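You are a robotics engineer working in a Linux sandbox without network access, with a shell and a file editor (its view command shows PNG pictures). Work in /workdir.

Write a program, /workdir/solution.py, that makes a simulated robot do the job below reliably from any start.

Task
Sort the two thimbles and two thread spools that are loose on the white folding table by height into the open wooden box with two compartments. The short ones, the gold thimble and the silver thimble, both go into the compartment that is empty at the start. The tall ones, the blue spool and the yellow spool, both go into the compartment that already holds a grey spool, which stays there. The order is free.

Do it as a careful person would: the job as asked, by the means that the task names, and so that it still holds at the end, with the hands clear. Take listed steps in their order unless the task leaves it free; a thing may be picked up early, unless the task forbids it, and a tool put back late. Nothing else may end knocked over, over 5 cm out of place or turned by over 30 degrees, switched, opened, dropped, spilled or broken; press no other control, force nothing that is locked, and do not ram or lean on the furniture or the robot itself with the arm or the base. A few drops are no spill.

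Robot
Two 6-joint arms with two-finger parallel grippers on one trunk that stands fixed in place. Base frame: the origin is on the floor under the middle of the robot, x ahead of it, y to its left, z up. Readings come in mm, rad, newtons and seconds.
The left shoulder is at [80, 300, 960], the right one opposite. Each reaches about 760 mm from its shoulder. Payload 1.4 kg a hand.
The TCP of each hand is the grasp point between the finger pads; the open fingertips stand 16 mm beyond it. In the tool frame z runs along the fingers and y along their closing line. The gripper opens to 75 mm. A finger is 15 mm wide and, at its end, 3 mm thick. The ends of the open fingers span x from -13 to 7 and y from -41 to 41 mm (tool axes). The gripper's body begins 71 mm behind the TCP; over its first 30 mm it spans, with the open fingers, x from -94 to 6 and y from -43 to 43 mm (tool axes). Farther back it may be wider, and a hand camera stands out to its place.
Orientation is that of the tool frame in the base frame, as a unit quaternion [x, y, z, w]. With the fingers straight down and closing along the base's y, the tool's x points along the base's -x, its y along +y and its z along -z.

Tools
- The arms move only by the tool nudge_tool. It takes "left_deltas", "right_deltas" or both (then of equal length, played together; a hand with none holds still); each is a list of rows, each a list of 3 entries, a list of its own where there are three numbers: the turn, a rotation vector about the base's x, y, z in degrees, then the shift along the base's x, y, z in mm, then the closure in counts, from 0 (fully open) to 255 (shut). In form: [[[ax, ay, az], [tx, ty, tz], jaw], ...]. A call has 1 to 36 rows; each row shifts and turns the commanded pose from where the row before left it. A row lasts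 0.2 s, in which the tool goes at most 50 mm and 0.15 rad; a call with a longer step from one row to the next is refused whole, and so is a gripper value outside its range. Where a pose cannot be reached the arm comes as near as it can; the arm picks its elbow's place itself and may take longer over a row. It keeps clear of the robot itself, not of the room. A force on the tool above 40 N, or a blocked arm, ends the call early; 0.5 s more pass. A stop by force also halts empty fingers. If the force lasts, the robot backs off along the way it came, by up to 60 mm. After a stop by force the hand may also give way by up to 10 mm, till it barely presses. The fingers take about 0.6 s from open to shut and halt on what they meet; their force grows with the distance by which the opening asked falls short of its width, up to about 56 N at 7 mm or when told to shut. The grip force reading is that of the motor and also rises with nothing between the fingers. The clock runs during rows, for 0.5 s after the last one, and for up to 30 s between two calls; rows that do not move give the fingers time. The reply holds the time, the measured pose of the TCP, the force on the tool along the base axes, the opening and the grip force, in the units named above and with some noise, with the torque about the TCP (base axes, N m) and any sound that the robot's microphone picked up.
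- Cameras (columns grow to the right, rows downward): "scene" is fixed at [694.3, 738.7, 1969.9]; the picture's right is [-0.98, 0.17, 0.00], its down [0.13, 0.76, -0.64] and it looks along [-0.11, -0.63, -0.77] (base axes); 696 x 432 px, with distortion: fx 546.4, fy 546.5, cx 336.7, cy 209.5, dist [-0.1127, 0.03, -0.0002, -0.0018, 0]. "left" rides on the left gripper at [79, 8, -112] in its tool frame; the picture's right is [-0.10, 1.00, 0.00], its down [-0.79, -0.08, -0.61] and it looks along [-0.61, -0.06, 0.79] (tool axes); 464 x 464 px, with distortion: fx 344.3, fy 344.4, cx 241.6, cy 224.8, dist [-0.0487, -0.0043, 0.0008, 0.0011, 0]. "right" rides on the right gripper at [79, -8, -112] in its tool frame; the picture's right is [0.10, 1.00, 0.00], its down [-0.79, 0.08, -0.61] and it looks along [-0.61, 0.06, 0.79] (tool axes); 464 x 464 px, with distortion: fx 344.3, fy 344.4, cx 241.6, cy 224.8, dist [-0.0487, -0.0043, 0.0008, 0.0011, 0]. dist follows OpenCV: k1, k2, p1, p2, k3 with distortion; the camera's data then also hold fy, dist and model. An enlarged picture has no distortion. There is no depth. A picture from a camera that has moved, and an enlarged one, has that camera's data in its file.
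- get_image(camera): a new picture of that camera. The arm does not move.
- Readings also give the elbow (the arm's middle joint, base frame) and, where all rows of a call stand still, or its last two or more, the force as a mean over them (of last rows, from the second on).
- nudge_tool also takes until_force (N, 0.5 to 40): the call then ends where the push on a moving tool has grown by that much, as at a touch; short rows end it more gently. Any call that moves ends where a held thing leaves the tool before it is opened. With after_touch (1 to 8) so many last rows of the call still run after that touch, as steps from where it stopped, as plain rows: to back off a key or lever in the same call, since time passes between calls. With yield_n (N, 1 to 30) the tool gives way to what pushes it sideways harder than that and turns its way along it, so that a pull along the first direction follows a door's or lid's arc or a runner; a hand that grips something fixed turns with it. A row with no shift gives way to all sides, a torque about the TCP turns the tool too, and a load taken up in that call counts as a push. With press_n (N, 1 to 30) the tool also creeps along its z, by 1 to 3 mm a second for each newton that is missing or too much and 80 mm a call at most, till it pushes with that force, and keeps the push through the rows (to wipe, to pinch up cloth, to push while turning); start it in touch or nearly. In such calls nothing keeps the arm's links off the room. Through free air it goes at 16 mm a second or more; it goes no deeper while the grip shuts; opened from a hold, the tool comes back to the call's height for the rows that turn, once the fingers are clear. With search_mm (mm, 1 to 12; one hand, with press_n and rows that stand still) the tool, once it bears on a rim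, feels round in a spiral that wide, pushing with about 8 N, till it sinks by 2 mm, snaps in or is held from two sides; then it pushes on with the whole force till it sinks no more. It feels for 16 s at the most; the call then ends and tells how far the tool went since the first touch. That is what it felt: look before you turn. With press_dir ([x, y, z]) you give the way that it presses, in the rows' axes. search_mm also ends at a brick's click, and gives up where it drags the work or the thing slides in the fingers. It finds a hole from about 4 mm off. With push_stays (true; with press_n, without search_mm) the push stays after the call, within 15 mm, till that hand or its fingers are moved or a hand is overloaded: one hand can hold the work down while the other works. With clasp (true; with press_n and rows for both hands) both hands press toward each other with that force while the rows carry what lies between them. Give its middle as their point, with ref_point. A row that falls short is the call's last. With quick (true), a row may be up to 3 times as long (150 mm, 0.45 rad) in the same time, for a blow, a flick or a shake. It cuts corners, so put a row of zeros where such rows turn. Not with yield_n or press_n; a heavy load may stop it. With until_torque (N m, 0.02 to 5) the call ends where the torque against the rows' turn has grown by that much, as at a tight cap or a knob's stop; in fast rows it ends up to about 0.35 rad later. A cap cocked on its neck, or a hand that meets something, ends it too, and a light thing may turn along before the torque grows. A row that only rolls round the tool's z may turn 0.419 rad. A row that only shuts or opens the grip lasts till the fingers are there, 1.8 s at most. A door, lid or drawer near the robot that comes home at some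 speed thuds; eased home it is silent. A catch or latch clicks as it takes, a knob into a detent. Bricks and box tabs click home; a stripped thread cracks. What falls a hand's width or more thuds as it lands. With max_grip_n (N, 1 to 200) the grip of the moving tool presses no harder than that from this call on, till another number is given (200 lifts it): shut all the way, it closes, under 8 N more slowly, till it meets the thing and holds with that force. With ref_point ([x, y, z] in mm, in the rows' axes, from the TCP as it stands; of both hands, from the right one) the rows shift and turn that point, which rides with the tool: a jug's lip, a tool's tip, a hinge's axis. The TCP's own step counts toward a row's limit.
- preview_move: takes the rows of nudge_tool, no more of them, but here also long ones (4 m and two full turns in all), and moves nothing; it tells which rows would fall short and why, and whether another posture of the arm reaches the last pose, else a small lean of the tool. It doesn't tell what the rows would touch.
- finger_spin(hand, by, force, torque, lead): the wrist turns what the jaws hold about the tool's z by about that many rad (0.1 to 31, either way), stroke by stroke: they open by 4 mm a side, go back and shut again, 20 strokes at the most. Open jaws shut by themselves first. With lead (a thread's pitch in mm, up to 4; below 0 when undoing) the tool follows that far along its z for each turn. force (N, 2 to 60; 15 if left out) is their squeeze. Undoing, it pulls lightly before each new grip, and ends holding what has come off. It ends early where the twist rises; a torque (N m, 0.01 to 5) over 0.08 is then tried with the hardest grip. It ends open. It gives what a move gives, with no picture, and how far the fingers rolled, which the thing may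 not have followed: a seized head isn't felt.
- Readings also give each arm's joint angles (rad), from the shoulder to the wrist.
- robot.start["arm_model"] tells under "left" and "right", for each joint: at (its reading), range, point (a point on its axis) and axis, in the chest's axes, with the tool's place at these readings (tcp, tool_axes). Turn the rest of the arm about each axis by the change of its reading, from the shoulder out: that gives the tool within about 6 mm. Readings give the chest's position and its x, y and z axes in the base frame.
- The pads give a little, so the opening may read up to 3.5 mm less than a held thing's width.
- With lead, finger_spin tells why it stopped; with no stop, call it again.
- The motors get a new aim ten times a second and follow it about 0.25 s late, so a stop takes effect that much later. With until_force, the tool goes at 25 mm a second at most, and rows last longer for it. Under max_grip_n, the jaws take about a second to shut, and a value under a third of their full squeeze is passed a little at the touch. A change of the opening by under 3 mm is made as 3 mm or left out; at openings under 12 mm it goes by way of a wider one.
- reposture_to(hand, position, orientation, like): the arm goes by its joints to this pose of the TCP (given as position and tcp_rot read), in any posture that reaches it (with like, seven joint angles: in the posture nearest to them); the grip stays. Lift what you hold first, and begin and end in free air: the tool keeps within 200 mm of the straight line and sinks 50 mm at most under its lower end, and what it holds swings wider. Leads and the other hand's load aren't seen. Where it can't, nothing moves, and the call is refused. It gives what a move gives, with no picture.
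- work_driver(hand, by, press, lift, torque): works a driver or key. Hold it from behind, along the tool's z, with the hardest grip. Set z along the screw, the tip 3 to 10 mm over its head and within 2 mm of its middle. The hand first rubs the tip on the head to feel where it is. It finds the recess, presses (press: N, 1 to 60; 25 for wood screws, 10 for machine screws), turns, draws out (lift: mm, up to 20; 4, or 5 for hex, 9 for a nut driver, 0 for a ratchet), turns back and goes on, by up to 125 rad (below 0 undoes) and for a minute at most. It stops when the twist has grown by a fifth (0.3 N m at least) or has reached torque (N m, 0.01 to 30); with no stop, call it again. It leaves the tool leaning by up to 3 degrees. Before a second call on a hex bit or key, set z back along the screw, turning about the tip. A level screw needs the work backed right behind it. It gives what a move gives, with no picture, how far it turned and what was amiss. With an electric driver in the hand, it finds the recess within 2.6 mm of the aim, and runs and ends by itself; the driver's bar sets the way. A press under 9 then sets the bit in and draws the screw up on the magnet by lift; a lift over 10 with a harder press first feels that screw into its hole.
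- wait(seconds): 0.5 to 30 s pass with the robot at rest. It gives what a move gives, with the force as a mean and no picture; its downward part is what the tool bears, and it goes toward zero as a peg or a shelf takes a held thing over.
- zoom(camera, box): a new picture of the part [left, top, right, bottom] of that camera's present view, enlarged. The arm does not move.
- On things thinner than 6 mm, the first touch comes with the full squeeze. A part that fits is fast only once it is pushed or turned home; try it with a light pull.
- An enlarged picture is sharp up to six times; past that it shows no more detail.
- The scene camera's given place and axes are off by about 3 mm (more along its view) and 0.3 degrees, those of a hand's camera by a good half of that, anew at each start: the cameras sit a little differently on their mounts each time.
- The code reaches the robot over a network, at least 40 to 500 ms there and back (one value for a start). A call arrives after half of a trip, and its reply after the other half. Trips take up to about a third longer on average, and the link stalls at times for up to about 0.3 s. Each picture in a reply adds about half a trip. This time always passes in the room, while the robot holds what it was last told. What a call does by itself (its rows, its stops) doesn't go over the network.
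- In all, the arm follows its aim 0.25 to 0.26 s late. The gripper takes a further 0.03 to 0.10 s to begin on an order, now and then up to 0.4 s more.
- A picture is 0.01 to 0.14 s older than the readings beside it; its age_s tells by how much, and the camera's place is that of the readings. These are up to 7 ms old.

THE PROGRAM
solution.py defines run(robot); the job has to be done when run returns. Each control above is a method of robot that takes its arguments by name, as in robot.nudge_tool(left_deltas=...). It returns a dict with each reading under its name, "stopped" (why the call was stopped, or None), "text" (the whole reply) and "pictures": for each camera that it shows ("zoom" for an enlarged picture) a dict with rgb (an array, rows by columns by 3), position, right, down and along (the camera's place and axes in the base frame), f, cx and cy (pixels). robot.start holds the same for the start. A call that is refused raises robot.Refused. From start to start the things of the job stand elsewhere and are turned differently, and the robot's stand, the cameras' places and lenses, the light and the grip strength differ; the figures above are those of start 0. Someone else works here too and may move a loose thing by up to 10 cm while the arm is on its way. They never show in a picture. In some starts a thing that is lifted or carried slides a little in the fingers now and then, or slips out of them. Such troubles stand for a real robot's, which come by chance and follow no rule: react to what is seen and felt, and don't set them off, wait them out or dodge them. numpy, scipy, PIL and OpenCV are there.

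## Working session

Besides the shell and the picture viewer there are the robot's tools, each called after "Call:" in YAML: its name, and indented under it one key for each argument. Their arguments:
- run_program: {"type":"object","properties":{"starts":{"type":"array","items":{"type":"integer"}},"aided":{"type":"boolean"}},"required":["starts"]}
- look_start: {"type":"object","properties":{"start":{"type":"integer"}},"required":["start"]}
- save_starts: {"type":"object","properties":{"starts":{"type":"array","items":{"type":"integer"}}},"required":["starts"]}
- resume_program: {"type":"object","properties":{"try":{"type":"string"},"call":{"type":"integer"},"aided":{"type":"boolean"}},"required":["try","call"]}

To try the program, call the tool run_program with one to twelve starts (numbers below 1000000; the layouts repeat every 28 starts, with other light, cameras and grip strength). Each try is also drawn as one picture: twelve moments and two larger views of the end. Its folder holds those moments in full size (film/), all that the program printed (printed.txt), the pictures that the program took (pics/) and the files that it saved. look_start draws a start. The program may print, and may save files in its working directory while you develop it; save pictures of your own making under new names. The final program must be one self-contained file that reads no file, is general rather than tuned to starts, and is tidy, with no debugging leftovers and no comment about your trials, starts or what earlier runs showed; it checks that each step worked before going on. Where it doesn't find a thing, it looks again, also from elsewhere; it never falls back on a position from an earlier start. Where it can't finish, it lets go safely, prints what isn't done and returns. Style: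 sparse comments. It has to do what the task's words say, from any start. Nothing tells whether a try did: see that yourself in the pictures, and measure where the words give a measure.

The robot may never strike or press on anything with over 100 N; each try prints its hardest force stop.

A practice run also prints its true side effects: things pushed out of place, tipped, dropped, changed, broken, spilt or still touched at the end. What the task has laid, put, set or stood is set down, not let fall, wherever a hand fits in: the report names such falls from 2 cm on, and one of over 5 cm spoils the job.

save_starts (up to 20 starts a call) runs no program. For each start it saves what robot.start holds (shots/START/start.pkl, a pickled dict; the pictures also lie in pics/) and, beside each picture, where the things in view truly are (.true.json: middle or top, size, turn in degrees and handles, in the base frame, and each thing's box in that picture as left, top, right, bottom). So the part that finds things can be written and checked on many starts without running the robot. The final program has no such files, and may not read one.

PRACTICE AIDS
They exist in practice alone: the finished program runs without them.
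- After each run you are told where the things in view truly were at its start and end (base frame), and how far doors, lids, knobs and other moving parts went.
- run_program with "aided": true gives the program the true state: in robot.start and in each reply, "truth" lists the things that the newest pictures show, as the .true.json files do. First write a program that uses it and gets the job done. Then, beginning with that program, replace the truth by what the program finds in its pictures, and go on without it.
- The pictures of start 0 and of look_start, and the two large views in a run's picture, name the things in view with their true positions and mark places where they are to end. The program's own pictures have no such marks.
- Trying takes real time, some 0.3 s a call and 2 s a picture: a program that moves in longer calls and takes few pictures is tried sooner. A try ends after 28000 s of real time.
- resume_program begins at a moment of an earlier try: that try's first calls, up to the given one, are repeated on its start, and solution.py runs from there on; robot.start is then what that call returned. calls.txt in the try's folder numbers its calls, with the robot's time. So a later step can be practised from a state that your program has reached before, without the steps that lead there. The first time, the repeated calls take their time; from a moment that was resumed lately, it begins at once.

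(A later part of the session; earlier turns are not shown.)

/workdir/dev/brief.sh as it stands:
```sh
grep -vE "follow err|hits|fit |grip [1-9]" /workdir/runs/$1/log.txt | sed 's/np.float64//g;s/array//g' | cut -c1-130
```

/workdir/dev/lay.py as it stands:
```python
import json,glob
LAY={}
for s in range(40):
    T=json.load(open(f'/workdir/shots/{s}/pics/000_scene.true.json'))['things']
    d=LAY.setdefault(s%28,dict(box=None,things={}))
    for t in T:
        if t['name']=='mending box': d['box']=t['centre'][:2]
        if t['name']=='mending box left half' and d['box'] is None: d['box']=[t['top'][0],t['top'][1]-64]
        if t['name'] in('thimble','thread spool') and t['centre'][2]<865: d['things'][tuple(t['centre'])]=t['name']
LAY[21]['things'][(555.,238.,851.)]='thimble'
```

```bash
cd /workdir/dev/src; cat f_arm.py g_room.py h_plan.py i_watch.py
```

```text
# ---------------------------------------------------------------- moving an arm

PLAY = rad([0.33, 0.75, 0.2, 0.35, 0.3, 0.3])
SAG = rad([0.02, 0.13, -0.05, 0.15, 0.05, 0])
BACKLASH = rad([0.11, 0, 0, 0, 0, 0])


class Trouble(Exception):
    pass


def travel(side, a, b):
    """Length of the way between two postures, in millimetres or their like in turns of the joints."""
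    return np.maximum(norm(forward(side, a)[0] - forward(side, b)[0], axis=-1), 380 * abs(a - b).max(-1))


class Arm:
    """Moves along joint paths, making up for the play of the joints."""

    def __init__(self, robot, survey, side):
        self.robot, self.survey, self.side = robot, survey, side
        self.way, self.bias, self.jaw = np.zeros(6), -SAG, 0
        self.read(robot.start)
        self.command = forward(side, self.motors)
        self.first_view = View(robot.start['pictures'][side], survey.box, self)

    @property
    def pose(self):
        return self.survey.tool(self.side, self.q)

    def read(self, reply):
        self.motors, self.width = read_joints(self.side, reply), reply[self.side + '_grip_width']
        self.q = self.motors - BACKLASH * self.way

    def send(self, rows, **options):
        reply = self.robot.nudge_tool(**{self.side + '_deltas': rows}, **options)
        self.read(reply)
        if reply['stopped'] or 'out of reach' in reply['text']:
            self.regain()
            raise Trouble(f"the {self.side} arm stopped: {reply['stopped'] or 'out of reach'}")

    def regain(self):
        """After a stop the commanded pose is unknown, so it is set anew."""
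        reply = self.robot.wait(seconds=0.5)
        self.read(reply)
        p, R = self.command = forward(self.side, self.motors)
        self.read(self.robot.reposture_to(hand=self.side, position=p.tolist(), like=reply[self.side + '_joint angles'],
                                          orientation=Rotation.from_matrix(R).as_quat().tolist()))

    def move(self, *postures, pace=30):
        path = np.array([self.q, *postures])
        way = np.cumsum(np.r_[0, travel(self.side, path[:-1], path[1:]) + 1e-6])
        share = np.linspace(0, 1, int(1.3 * way[-1] / pace) + 2)[1:]
        share = 0.4 * share + 0.6 * share ** 2 * (3 - 2 * share)
        rows, turned_at = [], self.q
        for posture in np.transpose([np.interp(share * way[-1], way, joint) for joint in path.T]):
            moved = abs(posture - turned_at) > rad(0.1)
            self.way = np.where(moved, np.sign(posture - turned_at), self.way)
            turned_at = np.where(moved, posture, turned_at)
            p, R = forward(self.side, np.clip(posture + self.bias + PLAY * self.way, LOW - 0.05, HIGH + 0.05))
            shift, spin = p - self.command[0], Rotation.from_matrix(R @ self.command[1].T).as_rotvec()
            parts = int(max(norm(shift) / 48, norm(spin) / 0.14)) + 1
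            rows += [[np.degrees(spin / parts).tolist(), (shift / parts).tolist(), self.jaw]] * parts
            self.command = p, R
        rows.append([[0, 0, 0], [0, 0, 0], self.jaw])
        for first in range(0, len(rows), 36):
            self.send(rows[first:first + 36])
        self.bias = np.clip(self.bias + 0.6 * (path[-1] - self.q), -0.015, 0.015)

    def follow(self, P, R, pace=16, tolerance=np.inf):
        """Goes through true tool poses, and corrects at the last one till it is met within tolerance."""
        postures = self.survey.joints(self.side, P, R, -0.03)
        if np.isnan(postures).any():
            raise Trouble(f'the way is out of reach for the {self.side} arm')
        self.move(*postures, pace=pace)
        for _ in range(3):
            if norm(self.pose[0] - P[-1]) > tolerance:
                self.move(postures[-1])

    def grip(self, width, force=20):
        self.jaw = int(round(255 * max(1 - width / 75, 0)))
        self.send([[[0, 0, 0], [0, 0, 0], self.jaw]] * 2, max_grip_n=force)

    def look(self):
        return View(self.robot.get_image(camera=self.side)['pictures'][self.side], self.survey.box, self)


# ---------------------------------------------------------------- clearances

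def line(a, b, step):
    return np.linspace(a, b, int(norm(np.subtract(b, a)) / step) + 2)


def wires(corners, step):
    """Points along the edges of the corners' convex hull."""
    edges = {tuple(sorted(pair)) for face in ConvexHull(corners).simplices for pair in itertools.combinations(face, 2)}
    return np.concatenate([line(corners[a], corners[b], step) for a, b in sorted(edges)])


FINGER_WIRES, RAIL_WIRES = wires(FINGER, 6), wires(RAIL, 9)


def hand(side, width, load=()):
    """The hand with its camera and what it holds as balls (x, y, z, radius) in the tool frame, in mixed order."""
    lens = (88, 8 * SIGN[side], -124)
    parts = [(np.concatenate([*fingers(width, FINGER_WIRES), RAIL_WIRES, np.reshape(load, (-1, 3))]), 0),
             (line((-44, 0, -100), (-44, 0, -200), 14), 33), (line((-15, 0, -105), lens, 6), 6), ([lens], 13)]
    balls = np.concatenate([np.c_[points, np.full(len(points), radius)] for points, radius in parts])
    return np.float32(balls[np.argsort(np.random.default_rng(0).random(len(balls)) - balls[:, 3])])


class Room:
    """The table, the box and the things, as obstacles; ground is the height that counts as the table's."""

    def __init__(self, box, things, ground=-4.0):
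        self.box, self.ground = box, ground
        self.posts = [(*into_box(box, thing.place + UP * thing.height).tolist(), float(thing.spread)) for thing in things]

    def distance(self, P):
        x, y, z = np.moveaxis(P, -1, 0)
        ax, ay = abs(x), abs(y)

        def gap(*excesses):
            return np.sqrt(sum(np.maximum(excess, 0) ** 2 for excess in excesses))

        outside = gap(ax - HALF_X, ay - HALF_Y)
        inside = np.minimum(np.minimum(HALF_X - WALL - ax, HALF_Y - WALL - ay), ay - DIVIDER)
        gaps = [gap(np.maximum(outside, inside), z - RIM), gap(74 - x, ay - HALF_Y, z - 240),
                z - self.ground - np.float32(FLOOR) * (outside == 0)]
        gaps += [gap(np.hypot(x - a, y - b) - radius, z - top) for a, b, top, radius in self.posts]
        return np.min(gaps, 0)

    def clearance(self, balls, p, R, need=-np.inf):
        """Least distance of the balls at each tool pose; not exact where it is under need."""
        p, R = np.float32(into_box(self.box, p)), np.float32(turn(2, -self.box[2]) @ R)
        least = np.where(np.isfinite(p).all(-1), np.inf, -np.inf)
        for part in np.array_split(balls, len(balls) // 40 + 1):
            live = least > need
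            P = p[live][:, None] + np.tensordot(R[live], part[:, :3], (2, 1)).swapaxes(1, 2)
            least[live] = np.minimum(least[live], (self.distance(P) - part[:, 3]).min(1))
        return least


# ---------------------------------------------------------------- planning

PAD = np.array([0.0, 0, 9])
MARGIN, AIR, BEST_TILT, PINCH_WIDTH = 3.5, 50.0, rad(40), 40


def corridor(survey, side, room, balls, p, R, back, need=MARGIN):
    """Tool poses from this one up into free air, drawing back by about so much; None if there are none."""
    rise = 100 if compartment(into_box(room.box, p)) and p[2] < TABLE + RIM - 15 else 70
    ways = grid((0, 15, 30), np.arange(-20, 81, 20), rad([-8, 0, 8, 16, 24]))
    share = np.linspace(0, 1, 13)
    P = p + share[:, None] * ((rise + ways[:, :1]) * UP - ways[:, 1:2] * np.cross(R[:, 1], UP))[:, None]
    turned = R @ turn(1, -ways[:, 2:] * share)
    P[np.isnan(survey.joints(side, P, turned, 0.06 * share[:, None])).any((1, 2))] = np.nan
    P[Room(room.box, [], AIR).clearance(balls, P[:, -1], turned[:, -1]) < 12] = np.nan
    clear = room.clearance(balls, P[:, 1:], turned[:, 1:], need)
    score = np.minimum(clear, 12).mean(1) - (ways[:, 0] + abs(ways[:, 1] - back)) / 30 - 2 * abs(ways[:, 2])
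    score[clear.min(1) <= need] = -np.inf
    return (P[score.argmax()], turned[score.argmax()]) if score.max() > -np.inf else None


def route(survey, side, room, balls, start, goal):
    """A posture to go by, so that the hand keeps well clear on its way to the goal."""
    scatter = survey.random.standard_normal((400, 6)) * np.outer(np.linspace(0, 1, 400), (0.3, 0.4, 0.4, 0.4, 0.15, 0.2))
    vias = np.clip((start + goal) / 2 + scatter, LOW, HIGH)
    need = min(18, room.clearance(balls, *survey.tool(side, np.array([start, goal]))).min() - 2)
    for via in vias[np.argsort(travel(side, start, vias) + travel(side, vias, goal))]:
        path = np.concatenate([np.linspace(end, via, int(travel(side, end, via) / 12) + 2) for end in (start, goal)])
        if room.clearance(balls, *survey.tool(side, path), need).min() > need:
            return via
    raise Trouble(f'the {side} arm has no free way')


def ranked(score, allowed):
    return np.flatnonzero(allowed)[np.argsort(-score[allowed])]


def strain(q):
    """A cost for a wrist turned aside and for an arm near full stretch."""
    return 4 * abs(q[:, 4]) + 10 * np.maximum(LOW[2] + 0.2 - q[:, 2], 0)


def plan_grasp(survey, side, room, thing):
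    """How to take a thing: the opening, the ways down and up, and its points in the tool frame."""
    heading, tilt, spare, higher = grid(bearing(side, thing.place) + rad(np.arange(-66, 67, 6)),
                                        rad(np.arange(10, 66, 2)), (5, 8, 13), (0, 3, 6)).T
    R = attitude(heading, tilt)
    level = max(thing.height - 10 if thing.heading is None else thing.height / 2, 12.5)
    p = thing.place + np.outer(level + higher, UP) - R @ PAD - R[..., 2] * higher[:, None] / 2
    q = survey.joints(side, p, R)
    p[np.isnan(q).any(1)] = np.nan
    widths = np.minimum(np.ptp(R[..., 1] @ thing.rings().T, axis=1) + 2 * spare, 75).round()
    clear = np.zeros(len(p))
    for width in np.unique(widths):
        clear[widths == width] = room.clearance(hand(side, width), p[widths == width], R[widths == width], MARGIN)
    score = np.minimum(clear, 7.5) + 0.5 * spare - 1.2 * higher - 12 * abs(tilt - BEST_TILT) - strain(q)
    if thing.heading is not None:
        score -= 12 * np.sin((2 if thing.shape is SPOOL else 1) * (heading - thing.heading)) ** 2
    for k in ranked(score, clear > MARGIN)[:30]:
        load = (thing.rings() - p[k]) @ R[k]
        down = corridor(survey, side, room, hand(side, widths[k]), p[k], R[k], 60)
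        up = down and corridor(survey, side, room, hand(side, np.ptp(load[:, 1]), load), p[k], R[k], 0, 2)
        if up:
            return SimpleNamespace(side=side, thing=thing, width=widths[k], tilt=tilt[k], down=down, up=up, load=load,
                                   score=score[k])


def plan_setting(survey, room, grasp, spots, costs, pair=False, highest=16):
    """How to set a grasp's load down on one of the spots; with pair, so that another like it still finds room."""
    side, load = grasp.side, grasp.load
    girth = np.ptp(load[:, 1])
    balls = hand(side, girth + 8, load)
    spot, yaw, tilt, fall = grid(range(len(spots)), rad(np.arange(-24, 25, 8)), rad(np.arange(24, 66, 4)),
                                 np.arange(1, highest + 1, 5)).T
    spot = spot.astype(int)
    R = attitude(bearing(side, spots[spot]) + yaw, tilt)
    p = spots[spot] - R @ load.mean(0)
    p[:, 2] = spots[spot, 2] + fall - (R[:, 2] @ load.T).min(1)
    q = survey.joints(side, p, R)
    p[np.isnan(q).any(1)] = np.nan
    clear = room.clearance(balls, p, R, MARGIN)
    score = np.minimum(clear, 7) - 0.7 * fall - 14 * abs(tilt - grasp.tilt) - strain(q) - costs[spot]
    best = ranked(score, clear > MARGIN)
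    best = best[np.sort(np.unique(spot[best], return_index=True)[1])]
    if pair and len(best):
        offset = spots[spot[best], None] - spots[spot[best]]
        aside, beyond = (np.sum(offset * axis, -1) for axis in (R[best, :, 1], np.cross(R[best, :, 1], UP)))
        second = np.where((beyond > girth + 7) | (abs(aside) > girth + 18), score[best], -np.inf).max(1)
        best = best[ranked(score[best] + second, np.isfinite(second))]
    for k in best[:15]:
        way = corridor(survey, side, room, balls, p[k], R[k], 20, MARGIN - 1)
        if way:
            return SimpleNamespace(way=way, spot=spots[spot[k]], fall=fall[k], width=girth + 8, box=room.box)


def plan_haul(survey, things, box, goal):
    """How to pinch one of the box's walls and slide the box to the goal."""
    x, y, depth, tilt = grid(np.arange(-55, 10, 5), (WALL / 2 - HALF_Y, 0, HALF_Y - WALL / 2), (0, 4, 8, 12),
                             rad(np.arange(30, 70, 3))).T
    stages = np.linspace(box, goal, 9)
    P = np.stack([from_box(stage, np.c_[x, y, RIM - depth]) for stage in stages], 1)
    R = attitude(stages[:, 2], tilt[:, None])
    plans = []
    for side in SIGN:
        balls, q = hand(side, PINCH_WIDTH), survey.joints(side, P, R, 0.05)
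        clear = np.where(np.isnan(q).any((1, 2)), -np.inf, np.inf)
        for k, stage in enumerate(stages):
            live = clear > MARGIN
            clear[live] = np.minimum(clear[live], Room(stage, things).clearance(balls, P[live, k], R[live, k], MARGIN))
        score = np.minimum(clear, 8) + 0.6 * depth - abs(y) / 30 - 5 * tilt - strain(q[:, 0]) - strain(q[:, -1])
        for k in ranked(score, clear > MARGIN)[:10]:
            down, up = (corridor(survey, side, Room(stages[j], things), balls, P[k, j], R[k, j], 40) for j in (0, -1))
            if down and up:
                plans.append(SimpleNamespace(side=side, down=down, along=(P[k], R[k]), up=up, score=score[k]))
                break
    return max(plans, key=lambda plan: plan.score, default=None)


def plan_view(survey, arm, room, targets, distance, shunned=()):
    """A posture in free air from which the hand's camera sees many of the targets, from about that distance."""
    middle = targets.mean(0)
    q = np.array([bearing(arm.side, middle), 0.3, 1.5, 0.6, 0, 0]) + survey.random.standard_normal((30000, 6)) * (
        0.3, 0.5, 0.5, 0.6, 0.35, 0.7)
    q = q[((q > LOW + 0.1) & (q < HIGH - 0.1)).all(1)]
    p, R = survey.tool(arm.side, q)
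    camera = arm.first_view.camera.moved(*arm.first_view.mount)
    eye, local = p + R @ camera.p, (targets - p[:, None]) @ R
    near = cv2.dilate(arm.first_view.hidden, np.ones((41, 41), np.uint8))
    seen = (camera.depth(local) > 60) & (sample(near, camera.pixel(local)) == 0) & in_sight(room.box, eye[:, None], targets)
    reach = norm(eye - middle, axis=1)
    score = 3 * seen.mean(1) + (eye[:, 2] - middle[2]) / reach - 2 * abs(np.log(reach / distance))
    score -= travel(arm.side, arm.q, q) / 1200
    for place in shunned:
        score -= np.maximum(1 - norm(eye - place, axis=1) / 120, 0)
    best = ranked(score, seen.any(1) & (p[:, 0] > 280) & (p[:, 1] * SIGN[arm.side] > -120))[:400]
    best = best[room.clearance(hand(arm.side, 75)[::2], p[best], R[best], 30) > 30]
    return q[best[0]] if len(best) else None


# ---------------------------------------------------------------- keeping track of the things

GREY, LOOSE = 'grey spool', ('blue spool', 'yellow spool', 'gold thimble', 'silver thimble')
FOUND, FOLLOWED = 0.45, 0.36


class Watch:
    """All sightings of the things, each with the weight of the pictures that bear it out."""

    def __init__(self, survey):
        self.survey, self.sightings, self.boxed, self.tumbled = survey, [], {GREY}, set()

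    def best(self, name):
        return max((thing for thing in self.sightings if thing.name == name), key=lambda thing: thing.weight, default=None)

    def forget(self, name):
        self.sightings = [thing for thing in self.sightings if thing.name != name]

    def half(self, thing):
        return compartment(into_box(self.survey.box, thing.place))

    def on_table(self, P):
        return (gap_to_box(self.survey.box, P) > 4) & (P[:, 0] > 420) & (P[:, 0] < 900) & (abs(P[:, 1]) < 560)

    def in_box(self, P):
        return compartment(into_box(self.survey.box, P)) != 0

    def hits(self, finder, names):
        """What the view shows; of matches that cover each other in the picture, only the best."""
        followed = (finder.refine(thing) for thing in self.sightings if thing.name in names)
        hits, kept = [hit for hit in followed if hit.score > FOLLOWED], []
        for name in names:
            inside = name in self.boxed | self.tumbled
            for allowed, ground in [(self.on_table, TABLE)] * (name != GREY) + [(self.in_box, TABLE + FLOOR)] * inside:
                for lying in (False, True)[:1 + (name in self.tumbled)]:
                    hits += [hit for hit in finder.find(name, allowed, ground, lying) if hit.score > FOUND]
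        for hit in sorted(hits, key=lambda hit: -hit.score - 0.3 * (hit.shape is SPOOL)):
            if not any(other.covers(finder.camera.p, hit.centre) for other in kept):
                kept.append(hit)
        return kept

    def observe(self, view, names):
        camera = self.survey.camera(view)
        finder = Finder(view, camera, self.survey.box)
        hits, missed = self.hits(finder, names), [thing for thing in self.sightings if thing.name in names]
        for hit in hits:
            sight = hit.centre - camera.p
            across = min(1 + 0.004 * norm(sight), 3.5)
            along = min(across * norm(sight) / max(-sight[2], 1), 1 + 0.025 * norm(sight))
            ahead = sight[:2] / norm(sight[:2])
            hit.cov = across ** 2 * np.eye(2) + max(along ** 2 - across ** 2, 0) * np.outer(ahead, ahead)
            hit.weight = hit.score - 0.3
            for thing in missed:
                shift, spread = (hit.place - thing.place)[:2], thing.cov + hit.cov + np.eye(2)
                if thing.name == hit.name and shift @ np.linalg.solve(spread, shift) < 16:
                    gain = (thing.cov + np.eye(2)) @ np.linalg.inv(spread)
                    thing.place[:2] += gain @ shift
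                    thing.cov, thing.heading = gain @ hit.cov, hit.heading
                    thing.weight += hit.weight
                    missed.remove(thing)
                    break
            else:
                hit.place[2] = TABLE + FLOOR * abs(self.half(hit))
                self.sightings.append(hit)
        for thing in missed:
            plain = finder.visible(thing.rings()).mean() > 0.9 and not any(
                hit.name != thing.name and hit.covers(camera.p, thing.centre) and hit.shape is SPOOL and
                camera.depth(hit.centre) < camera.depth(thing.centre) for hit in hits)
            if plain and thing.name != GREY and camera.depth(thing.centre) < 280:
                self.sightings.remove(thing)
            elif plain:
                thing.weight /= 2
```

```bash
cd /workdir/dev/src; cat j_job.py; cat ../dbg.py; cat ../env.py
```

```text
# ---------------------------------------------------------------- the job

class Job:
    def __init__(self, robot):
        self.robot, self.survey = robot, Survey(robot.start)
        self.arms = {side: Arm(robot, self.survey, side) for side in SIGN}
        self.watch = Watch(self.survey)
        self.stowed, self.searches = {}, dict.fromkeys(SHAPES, 0)
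        self.held = self.home = self.goal = self.lost_at = None

    @property
    def box(self):
        return self.survey.box

    @property
    def todo(self):
        return [name for name in LOOSE if name not in self.stowed]

    def half(self, name):
        return self.tall_half if SHAPES[name] is SPOOL else -self.tall_half

    def things(self, box=None, but=None):
        """All that stands about, with the box's contents where they are if it has this pose."""
        box = self.box if box is None else box
        inside = [Thing(name, from_box(box, place)) for name, place in self.stowed.items()]
        return inside + [thing for thing in self.watch.sightings if thing is not but]

    def room(self, box=None, but=None):
        return Room(self.box if box is None else box, self.things(box, but))

    # ------------------------------------------------------------ getting about

    def hand(self, arm):
        return hand(arm.side, arm.width, self.held.load if self.held and self.held.side == arm.side else ())

    def rise(self, arm):
        """Brings the hand up into free air, unless it is there."""
        balls, (p, R) = self.hand(arm), arm.pose
        if Room(self.box, [], AIR).clearance(balls, p[None], R[None]) < 6:
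            ways = (corridor(self.survey, arm.side, Room(self.box, []), balls, p, R, 20, need) for need in (2, 0, -20))
            way = next(filter(None, ways), None)
            if way is None:
                raise Trouble(f'the {arm.side} hand has no way up')
            arm.follow(way[0][1:], way[1][1:])

    def go(self, arm, posture):
        if np.isnan(posture).any():
            raise Trouble(f'the {arm.side} arm is too short')
        if travel(arm.side, arm.q, posture) > 15:
            self.rise(arm)
            room = Room(self.box, [], AIR)
            arm.move(route(self.survey, arm.side, room, self.hand(arm)[::2], arm.q, posture), posture)

    def rest(self, but=None):
        for arm in self.arms.values():
            if arm is not but:
                self.go(arm, inverse(arm.side, np.array([250, 330 * SIGN[arm.side], 945]), attitude(0, 0)))

    def approach(self, arm, way):
        self.rest(but=arm)
        self.go(arm, self.survey.joints(arm.side, way[0][-1], way[1][-1], -0.03))

    # ------------------------------------------------------------ looking

    def scene(self, points=None):
        if points is None:
            return View(self.robot.get_image(camera='scene')['pictures']['scene'], self.box)
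        picture = self.robot.start['pictures']['scene']
        u, size = Camera(picture).pixel(points), np.array(picture['rgb'].shape[1::-1]) - 1
        half = size * np.clip(((np.ptp(u, axis=0) + 16) / size).max(), 1 / 6, 1) / 2
        middle = np.clip((u.min(0) + u.max(0)) / 2, half, size - half)
        window = np.r_[middle - half, middle + half].astype(int).tolist()
        return View(self.robot.zoom(camera='scene', box=window)['pictures']['zoom'], self.box)

    def box_corners(self):
        return from_box(self.box, grid((-HALF_X, HALF_X), (-HALF_Y, HALF_Y), (0, RIM)))

    def look(self, arm):
        view = arm.look()
        fits = self.survey.update(view)
        self.watch.observe(view, [name for name in self.todo if not (self.held and self.held.thing.name == name)])
        return fits

    def face(self, arm, targets, distance, shunned=()):
        posture = plan_view(self.survey, arm, Room(self.box, [], AIR), targets, distance, shunned)
        if posture is None:
            raise Trouble(f'the {arm.side} camera has no place to look from')
        self.rest(but=arm)
        self.go(arm, posture)

    def find_box(self):
        for arm in (None, None, *self.arms.values()):
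            if arm:
                self.go(arm, inverse(arm.side, np.array([360, 240 * SIGN[arm.side], 1060]),
                                     attitude(-0.4 * SIGN[arm.side], rad(25))))
            view = arm.look() if arm else self.scene()
            score, pose = search_box(view, self.survey.camera(view))
            if score > 0.5:
                self.survey.expect_box(pose, 30 if arm else 12, 0.06)
                if self.survey.update(view):
                    return
            self.rest()
        raise Trouble('the box was not found')

    def calibrate(self, arm):
        eyes, fits = [], 0
        while fits < 2:
            if len(eyes) == 6:
                raise Trouble(f"the {arm.side} camera's pictures don't match the box")
            targets = np.r_[self.box_corners(), from_box(self.box, grid((-160, 90), (-130, 130), (0, 200)))]
            self.face(arm, targets, 400 - 40 * fits, eyes)
            view = arm.look()
            eyes.append(view.camera.p)
            if self.survey.update(view):
                fits += 1
                self.watch.observe(view, LOOSE)

    def scan(self):
        """Looks the table over with the scene camera."""
        self.rest()
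        for y in (-200, 70, 340):
            view = self.scene(grid((460, 830), (y - 155, y + 155), [TABLE + 15]))
            self.survey.update(view)
            self.watch.observe(view, self.todo)

    def search(self, name):
        """Yields after each further look for a thing."""
        self.rest()
        view = self.scene(self.box_corners())
        self.survey.update(view)
        self.watch.observe(view, [name, *self.todo])
        yield
        floors = [from_box(self.box, grid((-45, 0, 45), half * np.array([25, 65, 105]), [20])) for half in (1, -1)]
        patches = [grid((x - 70, x, x + 70), (y - 90, y, y + 90), [TABLE + 10])
                   for x, y in grid((560, 720), (-260, -60, 140, 340))]
        areas = floors if name == GREY else floors + [patch[gap_to_box(self.box, patch) > 10] for patch in patches]
        areas, eyes = [area for area in areas if len(area) > 2], []
        if name != GREY:
            self.scan()
            yield
        if self.lost_at is not None:
            areas.sort(key=lambda area: norm(area.mean(0) - self.lost_at))
        for area in 2 * areas:
            arm = self.arms['left' if area[:, 1].mean() > self.box[1] - 20 else 'right']
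            self.face(arm, area, 270, eyes)
            view = arm.look()
            eyes.append(view.camera.p)
            self.survey.update(view)
            self.watch.observe(view, {name, *self.todo})
            yield

    def find(self, name):
        if not self.watch.best(name) and self.searches[name] < 2:
            for _ in self.search(name):
                if self.watch.best(name):
                    break
                self.watch.tumbled |= {name} - {GREY}
            else:
                self.searches[name] += 1
        return self.watch.best(name)

    def get_to_know(self):
        self.find_box()
        for arm in self.arms.values():
            self.calibrate(arm)
        self.scan()
        grey = self.find(GREY)
        if grey is None:
            raise Trouble('the grey spool was not found')
        self.tall_half = self.watch.half(grey)
        self.stow(grey)
        self.nearest = min([self.box[0] - HALF_X] + [thing.place[0] for thing in map(self.watch.best, LOOSE) if thing])

    def stow(self, thing):
        self.stowed[thing.name] = into_box(self.box, thing.place)
        self.watch.forget(thing.name)

    # ------------------------------------------------------------ taking and setting down

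    def grasps(self, thing, box=None):
        found = (plan_grasp(self.survey, side, self.room(box, thing), thing) for side in SIGN)
        return sorted(filter(None, found), key=lambda grasp: norm(thing.place - foot(grasp.side)))

    def stowing(self, grasp, box=None, highest=16):
        name, room = grasp.thing.name, self.room(box, grasp.thing)
        spots = from_box(room.box, grid(np.arange(-54, 37, 6), self.half(name) * np.arange(18, 109, 6), [FLOOR]))
        costs = np.zeros(len(spots))
        for other, place in self.stowed.items():
            costs += np.maximum((46 if other == GREY else 0) - norm(spots - from_box(room.box, place), axis=1), 0) / 2
        pair = sum(SHAPES[other] is SHAPES[name] for other in self.todo) > 1
        return plan_setting(self.survey, room, grasp, spots, costs, pair, highest)

    def gap_to_haul(self, P, goal):
        return np.min([gap_to_box(stage, P) for stage in np.linspace(self.box, goal, 8)], 0)

    def parking(self, grasp):
        """A place on the table that is out of the box's way and easy to take a thing from."""
        spots = grid(np.arange(self.nearest + 5, 720, 15), np.arange(-400, 450, 15), [TABLE])
        gap = self.gap_to_haul(spots, self.box if self.goal is None else self.goal)
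        reach = norm((spots - foot(grasp.side))[:, :2], axis=1)
        apart = np.min([norm(spots - thing.place, axis=1) for thing in self.things()], 0)
        free = (gap > 40) & (apart > 55) & (reach > 400) & (reach < 640)
        around = spots[:, None] + grid((-22, 0, 22), (-22, 0, 22), [0])
        colour = np.log(sample(self.table.colour, self.survey.camera(self.table).pixel(around)) + 0.04)
        costs = 30 * np.minimum(np.ptp(colour, axis=2) + np.maximum(-0.3 - colour.mean(2), 0), 0.5).mean(1)
        costs += norm(spots - grasp.thing.place, axis=1) / 60 + np.maximum(70 - np.minimum(gap, apart - 20), 0) / 12
        costs += np.maximum(self.nearest + 40 - spots[:, 0], 0) / 12
        best = ranked(-costs, free)[:60]
        return plan_setting(self.survey, self.room(), grasp, spots[best], costs[best], highest=1)

    def holds(self, arm, load):
        girth = np.ptp(load[:, 1])
        return 0.45 * girth < arm.width < girth + 4

    def take(self, grasp):
        arm, thing = self.arms[grasp.side], grasp.thing
        planned = thing.place.copy()
        P, R = grasp.down

        def follow_thing():
            self.look(arm)
            self.lost_at = thing.place
            if thing not in self.watch.sightings or norm(thing.place - planned) > 15:
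                raise Trouble(f'the {thing.name} is not where it was')
            if self.room(but=thing).clearance(hand(arm.side, grasp.width), P + thing.place - planned, R).min() < 1:
                raise Trouble(f'the way to the {thing.name} is not free')
            return P + thing.place - planned

        self.approach(arm, grasp.down)
        arm.grip(grasp.width)
        arm.follow(follow_thing()[:3:-1], R[:3:-1], tolerance=4)
        arm.follow(follow_thing()[4::-1], R[4::-1], pace=10, tolerance=2.2)
        aim = follow_thing()[:1]
        if norm(aim - arm.pose[0]) > 3.5:
            arm.follow(aim, R[:1], tolerance=2.2)
        arm.grip(0)
        self.watch.forget(thing.name)
        if not self.holds(arm, grasp.load):
            self.watch.tumbled.add(thing.name)
            arm.grip(grasp.width)
            raise Trouble(f'the {thing.name} was missed')
        p, turned = arm.pose
        grasp.load = (thing.rings() - p) @ turned
        grasp.load[:, 1] -= grasp.load[:, 1].mean()
        self.held = grasp
        arm.follow(grasp.up[0][1:] + thing.place - planned, grasp.up[1][1:])

    def unload(self):
        """Sets the held thing down in its compartment or, if that is out of reach, on the table."""
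        grasp, name = self.held, self.held.thing.name
        arm = self.arms[grasp.side]
        if not self.holds(arm, grasp.load):
            raise Trouble(f'the {name} slipped out')
        setting = self.stowing(grasp) or self.parking(grasp)
        if setting is None:
            raise Trouble(f'there is no place for the {name}')
        self.approach(arm, setting.way)
        P, R = setting.way
        inside = setting.spot[2] > TABLE
        if inside:
            if not self.look(arm) and not self.survey.update(self.scene(self.box_corners())):
                self.rest()
                self.find_box()
            shift = from_box(self.box, into_box(setting.box, setting.spot)) - setting.spot
            if norm(shift) > 8:
                return
            P, setting.spot = P + shift, setting.spot + shift
        arm.follow(P[:7:-1], R[:7:-1], tolerance=3)
        arm.follow(P[7:1:-1], R[7:1:-1], pace=12, tolerance=3)
        arm.follow(P[1::-1], R[1::-1], pace=8)
        if not self.holds(arm, grasp.load):
            raise Trouble(f'the {name} slipped out')
        arm.grip(setting.width)
        self.held, self.lost_at, thing = None, setting.spot, Thing(name, setting.spot)
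        if grasp.thing.heading is not None:
            thing.heading = grasp.thing.heading + Rotation.from_matrix(R[0] @ grasp.down[1][0].T).as_euler('xyz')[2]
        thing.cov, thing.weight = 25 * np.eye(2), 0.1
        self.watch.sightings.append(thing)
        arm.follow(P[1:], R[1:])
        if inside:
            self.watch.boxed.add(name)
            arm.grip(60)
            self.face(arm, thing.rings()[::3], 220)
            self.look(arm)

    # ------------------------------------------------------------ drawing the box near and putting it back

    def choose_goal(self, things):
        """The pose of the box at which all can be set down in it that costs the least shifting and clearing."""
        grasps = [found[0] for found in map(self.grasps, things) if found]
        goals = self.box + grid(np.arange(-200, 1, 10), np.arange(-160, 81, 10), [0])
        costs = norm(goals - self.box, axis=1) + [70 * len(self.in_the_way(things, goal)) for goal in goals]
        near = goals[:, 0] - HALF_X > self.nearest - 45
        for grasp in grasps:
            wall = goals[:, :2] + (WALL - HALF_X, HALF_Y / 2 * self.half(grasp.thing.name))
            near &= norm(wall - foot(grasp.side)[:2], axis=1) < (590 if grasp.thing.shape is SPOOL else 575)
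        kinds = {(grasp.side, grasp.thing.shape is SPOOL): grasp for grasp in grasps}.values()
        for goal in goals[ranked(-costs, near & (costs > 15))][:80]:
            if all(self.stowing(grasp, goal + (6, 0, 0), 11) for grasp in kinds):
                if plan_haul(self.survey, [], self.box, goal):
                    return goal
        raise Trouble('the box can not be brought within reach')

    def in_the_way(self, things, goal):
        return [thing for thing in things if not self.watch.half(thing) and
                self.gap_to_haul(thing.place, goal) < min(thing.spread + 14, gap_to_box(self.box, thing.place) - 1)]

    def haul(self, goal):
        plan = plan_haul(self.survey, self.watch.sightings, self.box, goal)
        if plan is None:
            raise Trouble('there is no way to slide the box')
        arm, before = self.arms[plan.side], self.box
        self.approach(arm, plan.down)
        arm.grip(PINCH_WIDTH)
        self.look(arm)
        shift = np.r_[(self.box - before)[:2], 0]
        if norm(shift) > 10 or self.in_the_way(self.watch.sightings, goal):
            raise Trouble('things have changed around the box')
        arm.follow(plan.down[0][::-1] + shift, plan.down[1][::-1], pace=12, tolerance=3)
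        before, start, bias = self.box, arm.pose[0], arm.bias
        try:
            arm.grip(0, force=45)
            if not 3 < arm.width < 12:
                raise Trouble("the box's wall was missed")
            arm.follow(plan.along[0][1:] + shift, plan.along[1][1:], pace=6, tolerance=5)
        finally:
            self.survey.expect_box(before + np.r_[(arm.pose[0] - start)[:2], 0], 10, 0.1)
            arm.bias = bias
            arm.move(arm.q)
            arm.grip(PINCH_WIDTH)
        arm.follow(plan.up[0][1:] + arm.pose[0] - plan.up[0][0], plan.up[1][1:])
        self.rest()
        if not self.survey.update(self.scene(self.box_corners())):
            self.find_box()

    def draw_near(self, things):
        if self.goal is None:
            self.goal, self.table = self.choose_goal(things), self.scene()
        blocking = self.in_the_way(things, self.goal)
        blocking += [thing for thing in things if not self.grasps(thing, self.goal)]
        if not plan_haul(self.survey, self.watch.sightings, self.box, self.goal):
            blocking += [thing for thing in things if thing.place[0] < self.box[0] - HALF_X]
        for thing in blocking:
            for grasp in self.grasps(thing):
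                return self.take(grasp)
        self.home = self.box if self.home is None else self.home
        self.haul(self.goal)
        self.goal = None

    def box_astray(self):
        return self.home is not None and (norm((self.box - self.home)[:2]) > 14 or abs(self.box[2] - self.home[2]) > 0.12)

    # ------------------------------------------------------------ the whole

    def step(self):
        if self.held:
            return self.unload()
        things = sorted(filter(None, map(self.find, self.todo)), key=lambda thing: (thing.shape is SPOOL, thing.place[0]))
        if not things:
            raise Trouble('nothing more was found')
        for thing in things:
            if self.watch.half(thing) == self.half(thing.name):
                return self.stow(thing)
        for thing in things:
            for grasp in self.grasps(thing):
                if self.stowing(grasp):
                    return self.take(grasp)
        self.draw_near(things)

    def recover(self):
        if self.held and not self.holds(self.arms[self.held.side], self.held.load):
            self.lost_at = self.arms[self.held.side].pose[0]
            self.watch.tumbled.add(self.held.thing.name)
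            self.held = None
        for arm in self.arms.values():
            self.rise(arm)
            if arm.width < 20 and not self.held:
                arm.grip(60)

    def persist(self, action, needed, patience):
        for _ in range(60):
            if not needed() or patience == 0:
                return
            try:
                action()
            except (Trouble, self.robot.Refused) as trouble:
                print('Trouble:', trouble)
                patience -= 1
                self.recover()

    def work(self):
        self.get_to_know()
        self.persist(self.step, lambda: self.todo, 14)
        self.persist(lambda: self.haul(self.home), self.box_astray, 4)
        self.rest()


def run(robot):
    job = Job(robot)
    try:
        job.work()
    except (Trouble, robot.Refused) as trouble:
        print('Giving up:', trouble)
    for name in job.todo:
        print(f'Not done: the {name} is not in its compartment.')
    if job.box_astray():
        print('Not done: the box is not back in its place.')


# ---- dev only
import pickle, time, traceback
_LOG=open('log.txt','w');_V=[];_T0=time.time()
np.set_printoptions(precision=1,suppress=True,linewidth=220)
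def _p(*a): print(*a,file=_LOG,flush=True)
def _wrap(cls,name,before=None,after=None):
    f=getattr(cls,name)
    def g(self,*a,**k):
        if before: before(self,*a,**k)
        r=f(self,*a,**k)
        if after: after(self,r,*a,**k)
        return r
    setattr(cls,name,g)
def _t(t): return '%s%s%s %.2f'%(t.name[:4],t.place[:2].round().astype(int),'' if t.heading is None else 'L%d'%np.degrees(t.heading),t.score)
_N=[0,0.]
class _R:
    def __init__(s,r): s._r=r;s.start=r.start;s.Refused=r.Refused
    def __getattr__(s,n):
        f=getattr(s._r,n)
        def g(**k):
            r=f(**k);_N[0]+=1;_N[1]=r.get('t',_N[1])
            if r.get('stopped'): _p('   STOP',n,r['stopped'])
            return r
        return g
def _vi(self,r,picture,box,arm=None):
    self.n=_N[0];self.rgb=picture['rgb'];self.pic=picture
    self.arm=arm and dict(side=arm.side,q=arm.q,motors=arm.motors,width=arm.width)
_wrap(View,'__init__',after=_vi)
def _ub(self,v): self.last=None;v.before=(self.mean.copy(),self.cov.copy())
def _ua(self,r,v):
    _p('  #%d fit'%v.n,v.side,r,'-' if self.last is None else '%d/%d z%d'%self.last[:3],'box',self.box*(1,1,57.3))
    _V.append(dict(n=v.n,pic=v.pic,arm=v.arm,before=v.before,mean=self.mean.copy(),ok=r,home=self.home))
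_wrap(Survey,'update',_ub,_ua)
_wrap(Watch,'hits',after=lambda s,r,f,n:_p('  #%d hits'%f.view.n,*[_t(t)+',' for t in r]))
def _say(n): return lambda s,*a,**k:_p('#%d t%.0f (%.0f)'%(_N[0],_N[1],time.time()-_T0),n,*[('%s %s tilt%.0f w%d'%(x.side,_t(x.thing),np.degrees(x.tilt),x.width) if hasattr(x,'thing') else _t(x) if isinstance(x,Thing) else x if isinstance(x,(str,np.ndarray)) else '') for x in a])
for n in('take','unload','haul','scan','recover','stow','find_box'): _wrap(Job,n,_say(n))
_wrap(Job,'choose_goal',after=lambda s,r,*a:_p('  goal',r))
def _st(s,r,g,*a,**k):
    if s.held: _p('  setting',r and ('fall',r.fall,into_box(s.box,r.spot),r.spot,'tilt %.0f'%np.degrees(np.arccos(-r.way[1][0][2,2]))))
_wrap(Job,'stowing',after=_st);_wrap(Job,'parking',after=_st)
_wrap(Arm,'grip',after=lambda s,r,w,**k:_p('  #%d grip %d -> %.1f at'%(_N[0],w,s.width),s.pose[0]))
_wrap(Arm,'follow',after=lambda s,r,P,R,**k:_p('  #%d follow err'%_N[0],s.pose[0]-P[-1]) if 'tolerance' in k or k.get('pace')==8 else None)
_wrap(Trouble,'__init__',before=lambda s,*a:_p('  TROUBLE',*a))
_run=run
def run(robot):
    try: _run(_R(robot))
    except Exception: traceback.print_exc(file=_LOG);print(traceback.format_exc()[-500:])
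    finally: _LOG.close();pickle.dump(_V,open('views.pkl','wb'))
import pickle,sys,time,glob,os,types
from scipy.optimize import least_squares
exec(''.join(open(f).read() for f in sorted(glob.glob('/workdir/dev/src/*.py'))))
from lay import LAY
np.set_printoptions(precision=2,suppress=True,linewidth=200)
def pose_of(r,side): return np.array(r[side+'_position']),Rotation.from_quat(r[side+'_tcp_rot']).as_matrix()
def tile(ims,nc,out):
    h=max(i.shape[0] for i in ims);w=max(i.shape[1] for i in ims)
    ims=[np.pad(i,((0,h-i.shape[0]),(0,w-i.shape[1]),(0,0))) for i in ims]
    while len(ims)%nc: ims.append(ims[0]*0)
    cv2.imwrite(out,np.vstack([np.hstack(ims[i:i+nc]) for i in range(0,len(ims),nc)])[...,::-1])
MNT={'left':(np.array([78.03,8.05,-112.86]),np.array([[-0.0977,-0.7871,-0.609],[0.9952,-0.077,-0.0601],[0.0004,-0.612,0.7909]])),'right':(np.array([79.03,-7.43,-113.45]),np.array([[0.0977,-0.7872,-0.6089],[0.9952,0.0774,0.0595],[0.0003,-0.6118,0.791]]))}
def tool_of(pic,side):
    c=Camera(pic);R=c.R@MNT[side][1].T;u,_,v=np.linalg.svd(R);R=u@v
    return c.p-R@MNT[side][0],R
def cam_of(d):
    c=Camera.__new__(Camera);c.__dict__.update(d['cam']);return c
def named(s):
    T=LAY[s%28]['things'];th=sorted([p for p,n in T.items() if n=='thimble'],key=lambda p:p[1]);sp=sorted([p for p,n in T.items() if n!='thimble'],key=lambda p:p[1])
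    return dict(silver=th[0],gold=th[-1],yellow=sp[0],blue=sp[-1])
def crop(rgb,c,t,text,size=150,mm=40):
    u=c.pixel(t.centre);k=c.f[0]/c.depth(t.centre);sc=mm*k/(size/2)
    M=np.array([[sc,0,0],[0,sc,0.]]);M[:,2]=u-sc*size/2
    im=cv2.warpAffine(rgb,M,(size,size),flags=cv2.WARP_INVERSE_MAP|cv2.INTER_CUBIC)
    for p in (c.pixel(t.centre+t.contour(c.p)[0])-M[:,2])/sc: cv2.circle(im,tuple(np.int32(np.round(p))),0,(255,0,0),-1)
    cv2.putText(im,text,(2,12),0,.4,(255,0,255));return im
FULL=dict(silver='silver thimble',gold='gold thimble',blue='blue spool',yellow='yellow spool')
def views(run):
    return {d['n']:d for d in pickle.load(open(glob.glob(f'/workdir/runs/{run}*/views.pkl')[0],'rb'))}
def load(d,before=False):
    S=Survey.__new__(Survey);S.home=d['home'];S.mean=(d['before'][0] if before else d['mean']).copy();S.cov=d['before'][1].copy();S.random=np.random.default_rng(0)
    v=View(d['pic'],d['before'][0][BOX],d['arm'] and types.SimpleNamespace(**d['arm']));v.rgb=d['pic']['rgb']
    return S,v
def overlay(S,v,things=(),text='',outline=True):
    im=v.rgb.copy();c=S.camera(v)
    if outline:
        P=from_box(S.box,box_outline(into_box(S.box,c.p))[0]);P=P[c.depth(P)>30]
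        for p in c.pixel(P): cv2.circle(im,tuple(np.int32(np.round(p))),1,(0,255,0),-1)
    for t in things:
        for p in c.pixel(t.centre+t.contour(c.p)[0]): cv2.circle(im,tuple(np.int32(np.round(p))),0,(255,0,0),-1)
    cv2.putText(im,text,(2,14),0,.5,(255,0,255));return im
```

```bash
cd /workdir/dev; cat lay.py | head -30; python -c "
from lay import LAY
import numpy as np
for s in range(28):
    L=LAY[s]; print(s, {k:v for k,v in L.items() if k!='things'}, [(tuple(int(x) for x in p[:2]),n[:2]) for p,n in L['things'].items()])
" | cut -c1-260; sh brief.sh 013_start13 | head -12; sh brief.sh 013_start1
```

```text
import json,glob
LAY={}
for s in range(40):
    T=json.load(open(f'/workdir/shots/{s}/pics/000_scene.true.json'))['things']
    d=LAY.setdefault(s%28,dict(box=None,things={}))
    for t in T:
        if t['name']=='mending box': d['box']=t['centre'][:2]
        if t['name']=='mending box left half' and d['box'] is None: d['box']=[t['top'][0],t['top'][1]-64]
        if t['name'] in('thimble','thread spool') and t['centre'][2]<865: d['things'][tuple(t['centre'])]=t['name']
LAY[21]['things'][(555.,238.,851.)]='thimble'
0 {'box': [750.0, -31.0]} [((630, 128), 'th'), ((579, -87), 'th'), ((539, 60), 'th'), ((650, -243), 'th')]
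1 {'box': [700.0, 48.0]} [((627, 209), 'th'), ((577, -68), 'th'), ((493, 138), 'th'), ((658, -117), 'th')]
2 {'box': [700.0, 3.0]} [((593, 146), 'th'), ((554, -54), 'th'), ((519, 73), 'th'), ((593, -186), 'th')]
3 {'box': [767.0, 50.0]} [((638, 264), 'th'), ((575, -30), 'th'), ((609, 82), 'th'), ((746, -136), 'th')]
4 {'box': [744.0, 50.0]} [((687, 237), 'th'), ((606, 7), 'th'), ((636, 105), 'th'), ((727, -208), 'th')]
5 {'box': [700.0, 91.0]} [((630, 304), 'th'), ((508, -63), 'th'), ((507, 213), 'th'), ((668, -105), 'th')]
6 {'box': [707.0, 50.0]} [((606, 312), 'th'), ((554, 32), 'th'), ((567, 158), 'th'), ((691, -182), 'th')]
7 {'box': [668.0, 100.0]} [((592, 258), 'th'), ((547, -13), 'th'), ((491, 220), 'th'), ((573, -116), 'th')]
8 {'box': [648.0, 100.0]} [((573, 266), 'th'), ((539, -25), 'th'), ((530, 123), 'th'), ((568, -124), 'th')]
9 {'box': [662.0, 50.0]} [((565, 270), 'th'), ((535, -109), 'th'), ((501, 143), 'th'), ((642, -136), 'th')]
10 {'box': [700.0, 8.0]} [((676, 245), 'th'), ((573, -63), 'th'), ((507, 156), 'th'), ((597, -166), 'th')]
11 {'box': [653.0, 100.0]} [((612, 328), 'th'), ((500, 55), 'th'), ((495, 261), 'th'), ((527, -137), 'th')]
12 {'box': [700.0, 13.0]} [((605, 248), 'th'), ((534, -63), 'th'), ((534, 151), 'th'), ((630, -153), 'th')]
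13 {'box': [777.0, 100.0]} [((761, 289), 'th'), ((625, 39), 'th'), ((650, 185), 'th'), ((685, -116), 'th')]
14 {'box': [700.0, -32.0]} [((680, 207), 'th'), ((566, -51), 'th'), ((491, 140), 'th'), ((659, -217), 'th')]
15 {'box': [700.0, 105.0]} [((617, 284), 'th'), ((596, -55), 'th'), ((535, 214), 'th'), ((680, -150), 'th')]
16 {'box': [646.0, 50.0]} [((557, 233), 'th'), ((499, 33), 'th'), ((539, 86), 'th'), ((623, -198), 'th')]
17 {'box': [750.0, 150.0]} [((730, 336), 'th'), ((570, 83), 'th'), ((591, 218), 'th'), ((715, -57), 'th')]
18 {'box': [779.0, 0.0]} [((630, 199), 'th'), ((579, -108), 'th'), ((512, 39), 'th'), ((732, -234), 'th')]
19 {'box': [642.0, 0.0]} [((534, 212), 'th'), ((510, -184), 'th'), ((516, 74), 'th'), ((577, -212), 'th')]
20 {'box': [700.0, 138.0]} [((672, 358), 'th'), ((565, 72), 'th'), ((538, 230), 'th'), ((580, -62), 'th')]
21 {'box': None} [((709, 370), 'th'), ((506, 30), 'th'), ((657, -81), 'th'), ((555, 238), 'th')]
22 {'box': None} [((670, 210), 'th'), ((586, -32), 'th'), ((525, 161), 'th'), ((668, -87), 'th')]
23 {'box': [700.0, 45.0]} [((564, 222), 'th'), ((533, -108), 'th'), ((505, 136), 'th'), ((631, -231), 'th')]
24 {'box': [690.0, 0.0]} [((614, 231), 'th'), ((556, -114), 'th'), ((575, 156), 'th'), ((602, -200), 'th')]
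25 {'box': [802.0, 150.0]} [((767, 387), 'th'), ((604, 65), 'th'), ((556, 238), 'th'), ((709, -37), 'th')]
26 {'box': [641.0, 50.0]} [((590, 288), 'th'), ((514, -51), 'th'), ((529, 189), 'th'), ((577, -163), 'th')]
27 {'box': [662.0, 100.0]} [((608, 325), 'th'), ((531, 59), 'th'), ((542, 192), 'th'), ((588, -161), 'th')]
#0 t0 (0) find_box
#13 t25 (47) scan
#18 t31 (66) stow grey[810  57] 0.65
  TROUBLE the box can not be brought within reach
#18 t31 (68) recover
  TROUBLE the box can not be brought within reach
#18 t31 (72) recover
  TROUBLE the box can not be brought within reach
#18 t31 (76) recover
  TROUBLE the box can not be brought within reach
#18 t31 (80) recover
  TROUBLE the box can not be brought within reach
#0 t0 (0) find_box
#13 t29 (52) scan
#18 t33 (70) stow grey[734   8] 0.93
  goal [602.1  49.8   0. ]
#19 t33 (101) take right blue[578 -67] 0.52 tilt40 w56
  #27 grip 0 -> 29.8 at [574.3 -67.5 884.1]
#28 t70 (144) unload
  setting ('fall', (16.0), ([ 30., -78.,   6.]), ([732.1, -27.7, 846. ]), 'tilt 64')
#39 t92 (192) stow blue[739 -35] 0.00
#39 t92 (198) haul [602.1  49.8   0. ]
  #45 grip 0 -> 7.9 at [682.   47.7 912.3]
#54 t146 (320) take left silv[494 140] 0.75 tilt42 w45
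  #63 grip 0 -> 16.7 at [489.1 139.2 858.9]
#64 t166 (356) unload
  setting ('fall', (1.0), ([24., 54.,  6.]), ([624. , 107.5, 846. ]), 'tilt 36')
#80 t199 (430) take left gold[629 211] 0.89 tilt52 w45
  #94 grip 0 -> 17.0 at [626.4 216.6 858.5]
#95 t229 (486) unload
  setting ('fall', (1.0), ([18., 78.,  6.]), ([618.7, 131.3, 846. ]), 'tilt 44')
#108 t255 (548) stow gold[619 131] 0.00
#108 t255 (548) stow silv[619 105] 0.53
#108 t255 (549) take right yell[ 658 -117] 0.57 tilt46 w56
  #117 grip 0 -> 30.2 at [ 656.  -122.   876.7]
#118 t279 (592) unload
  setting ('fall', (1.0), ([-12., -60.,   6.]), ([590.9,  -6.6, 846. ]), 'tilt 40')
#134 t315 (669) stow yell[605  -4] 0.74
#134 t315 (669) haul [701.   48.8   0. ]
  #139 grip 0 -> 7.9 at [584.1  53.2 912.8]
```

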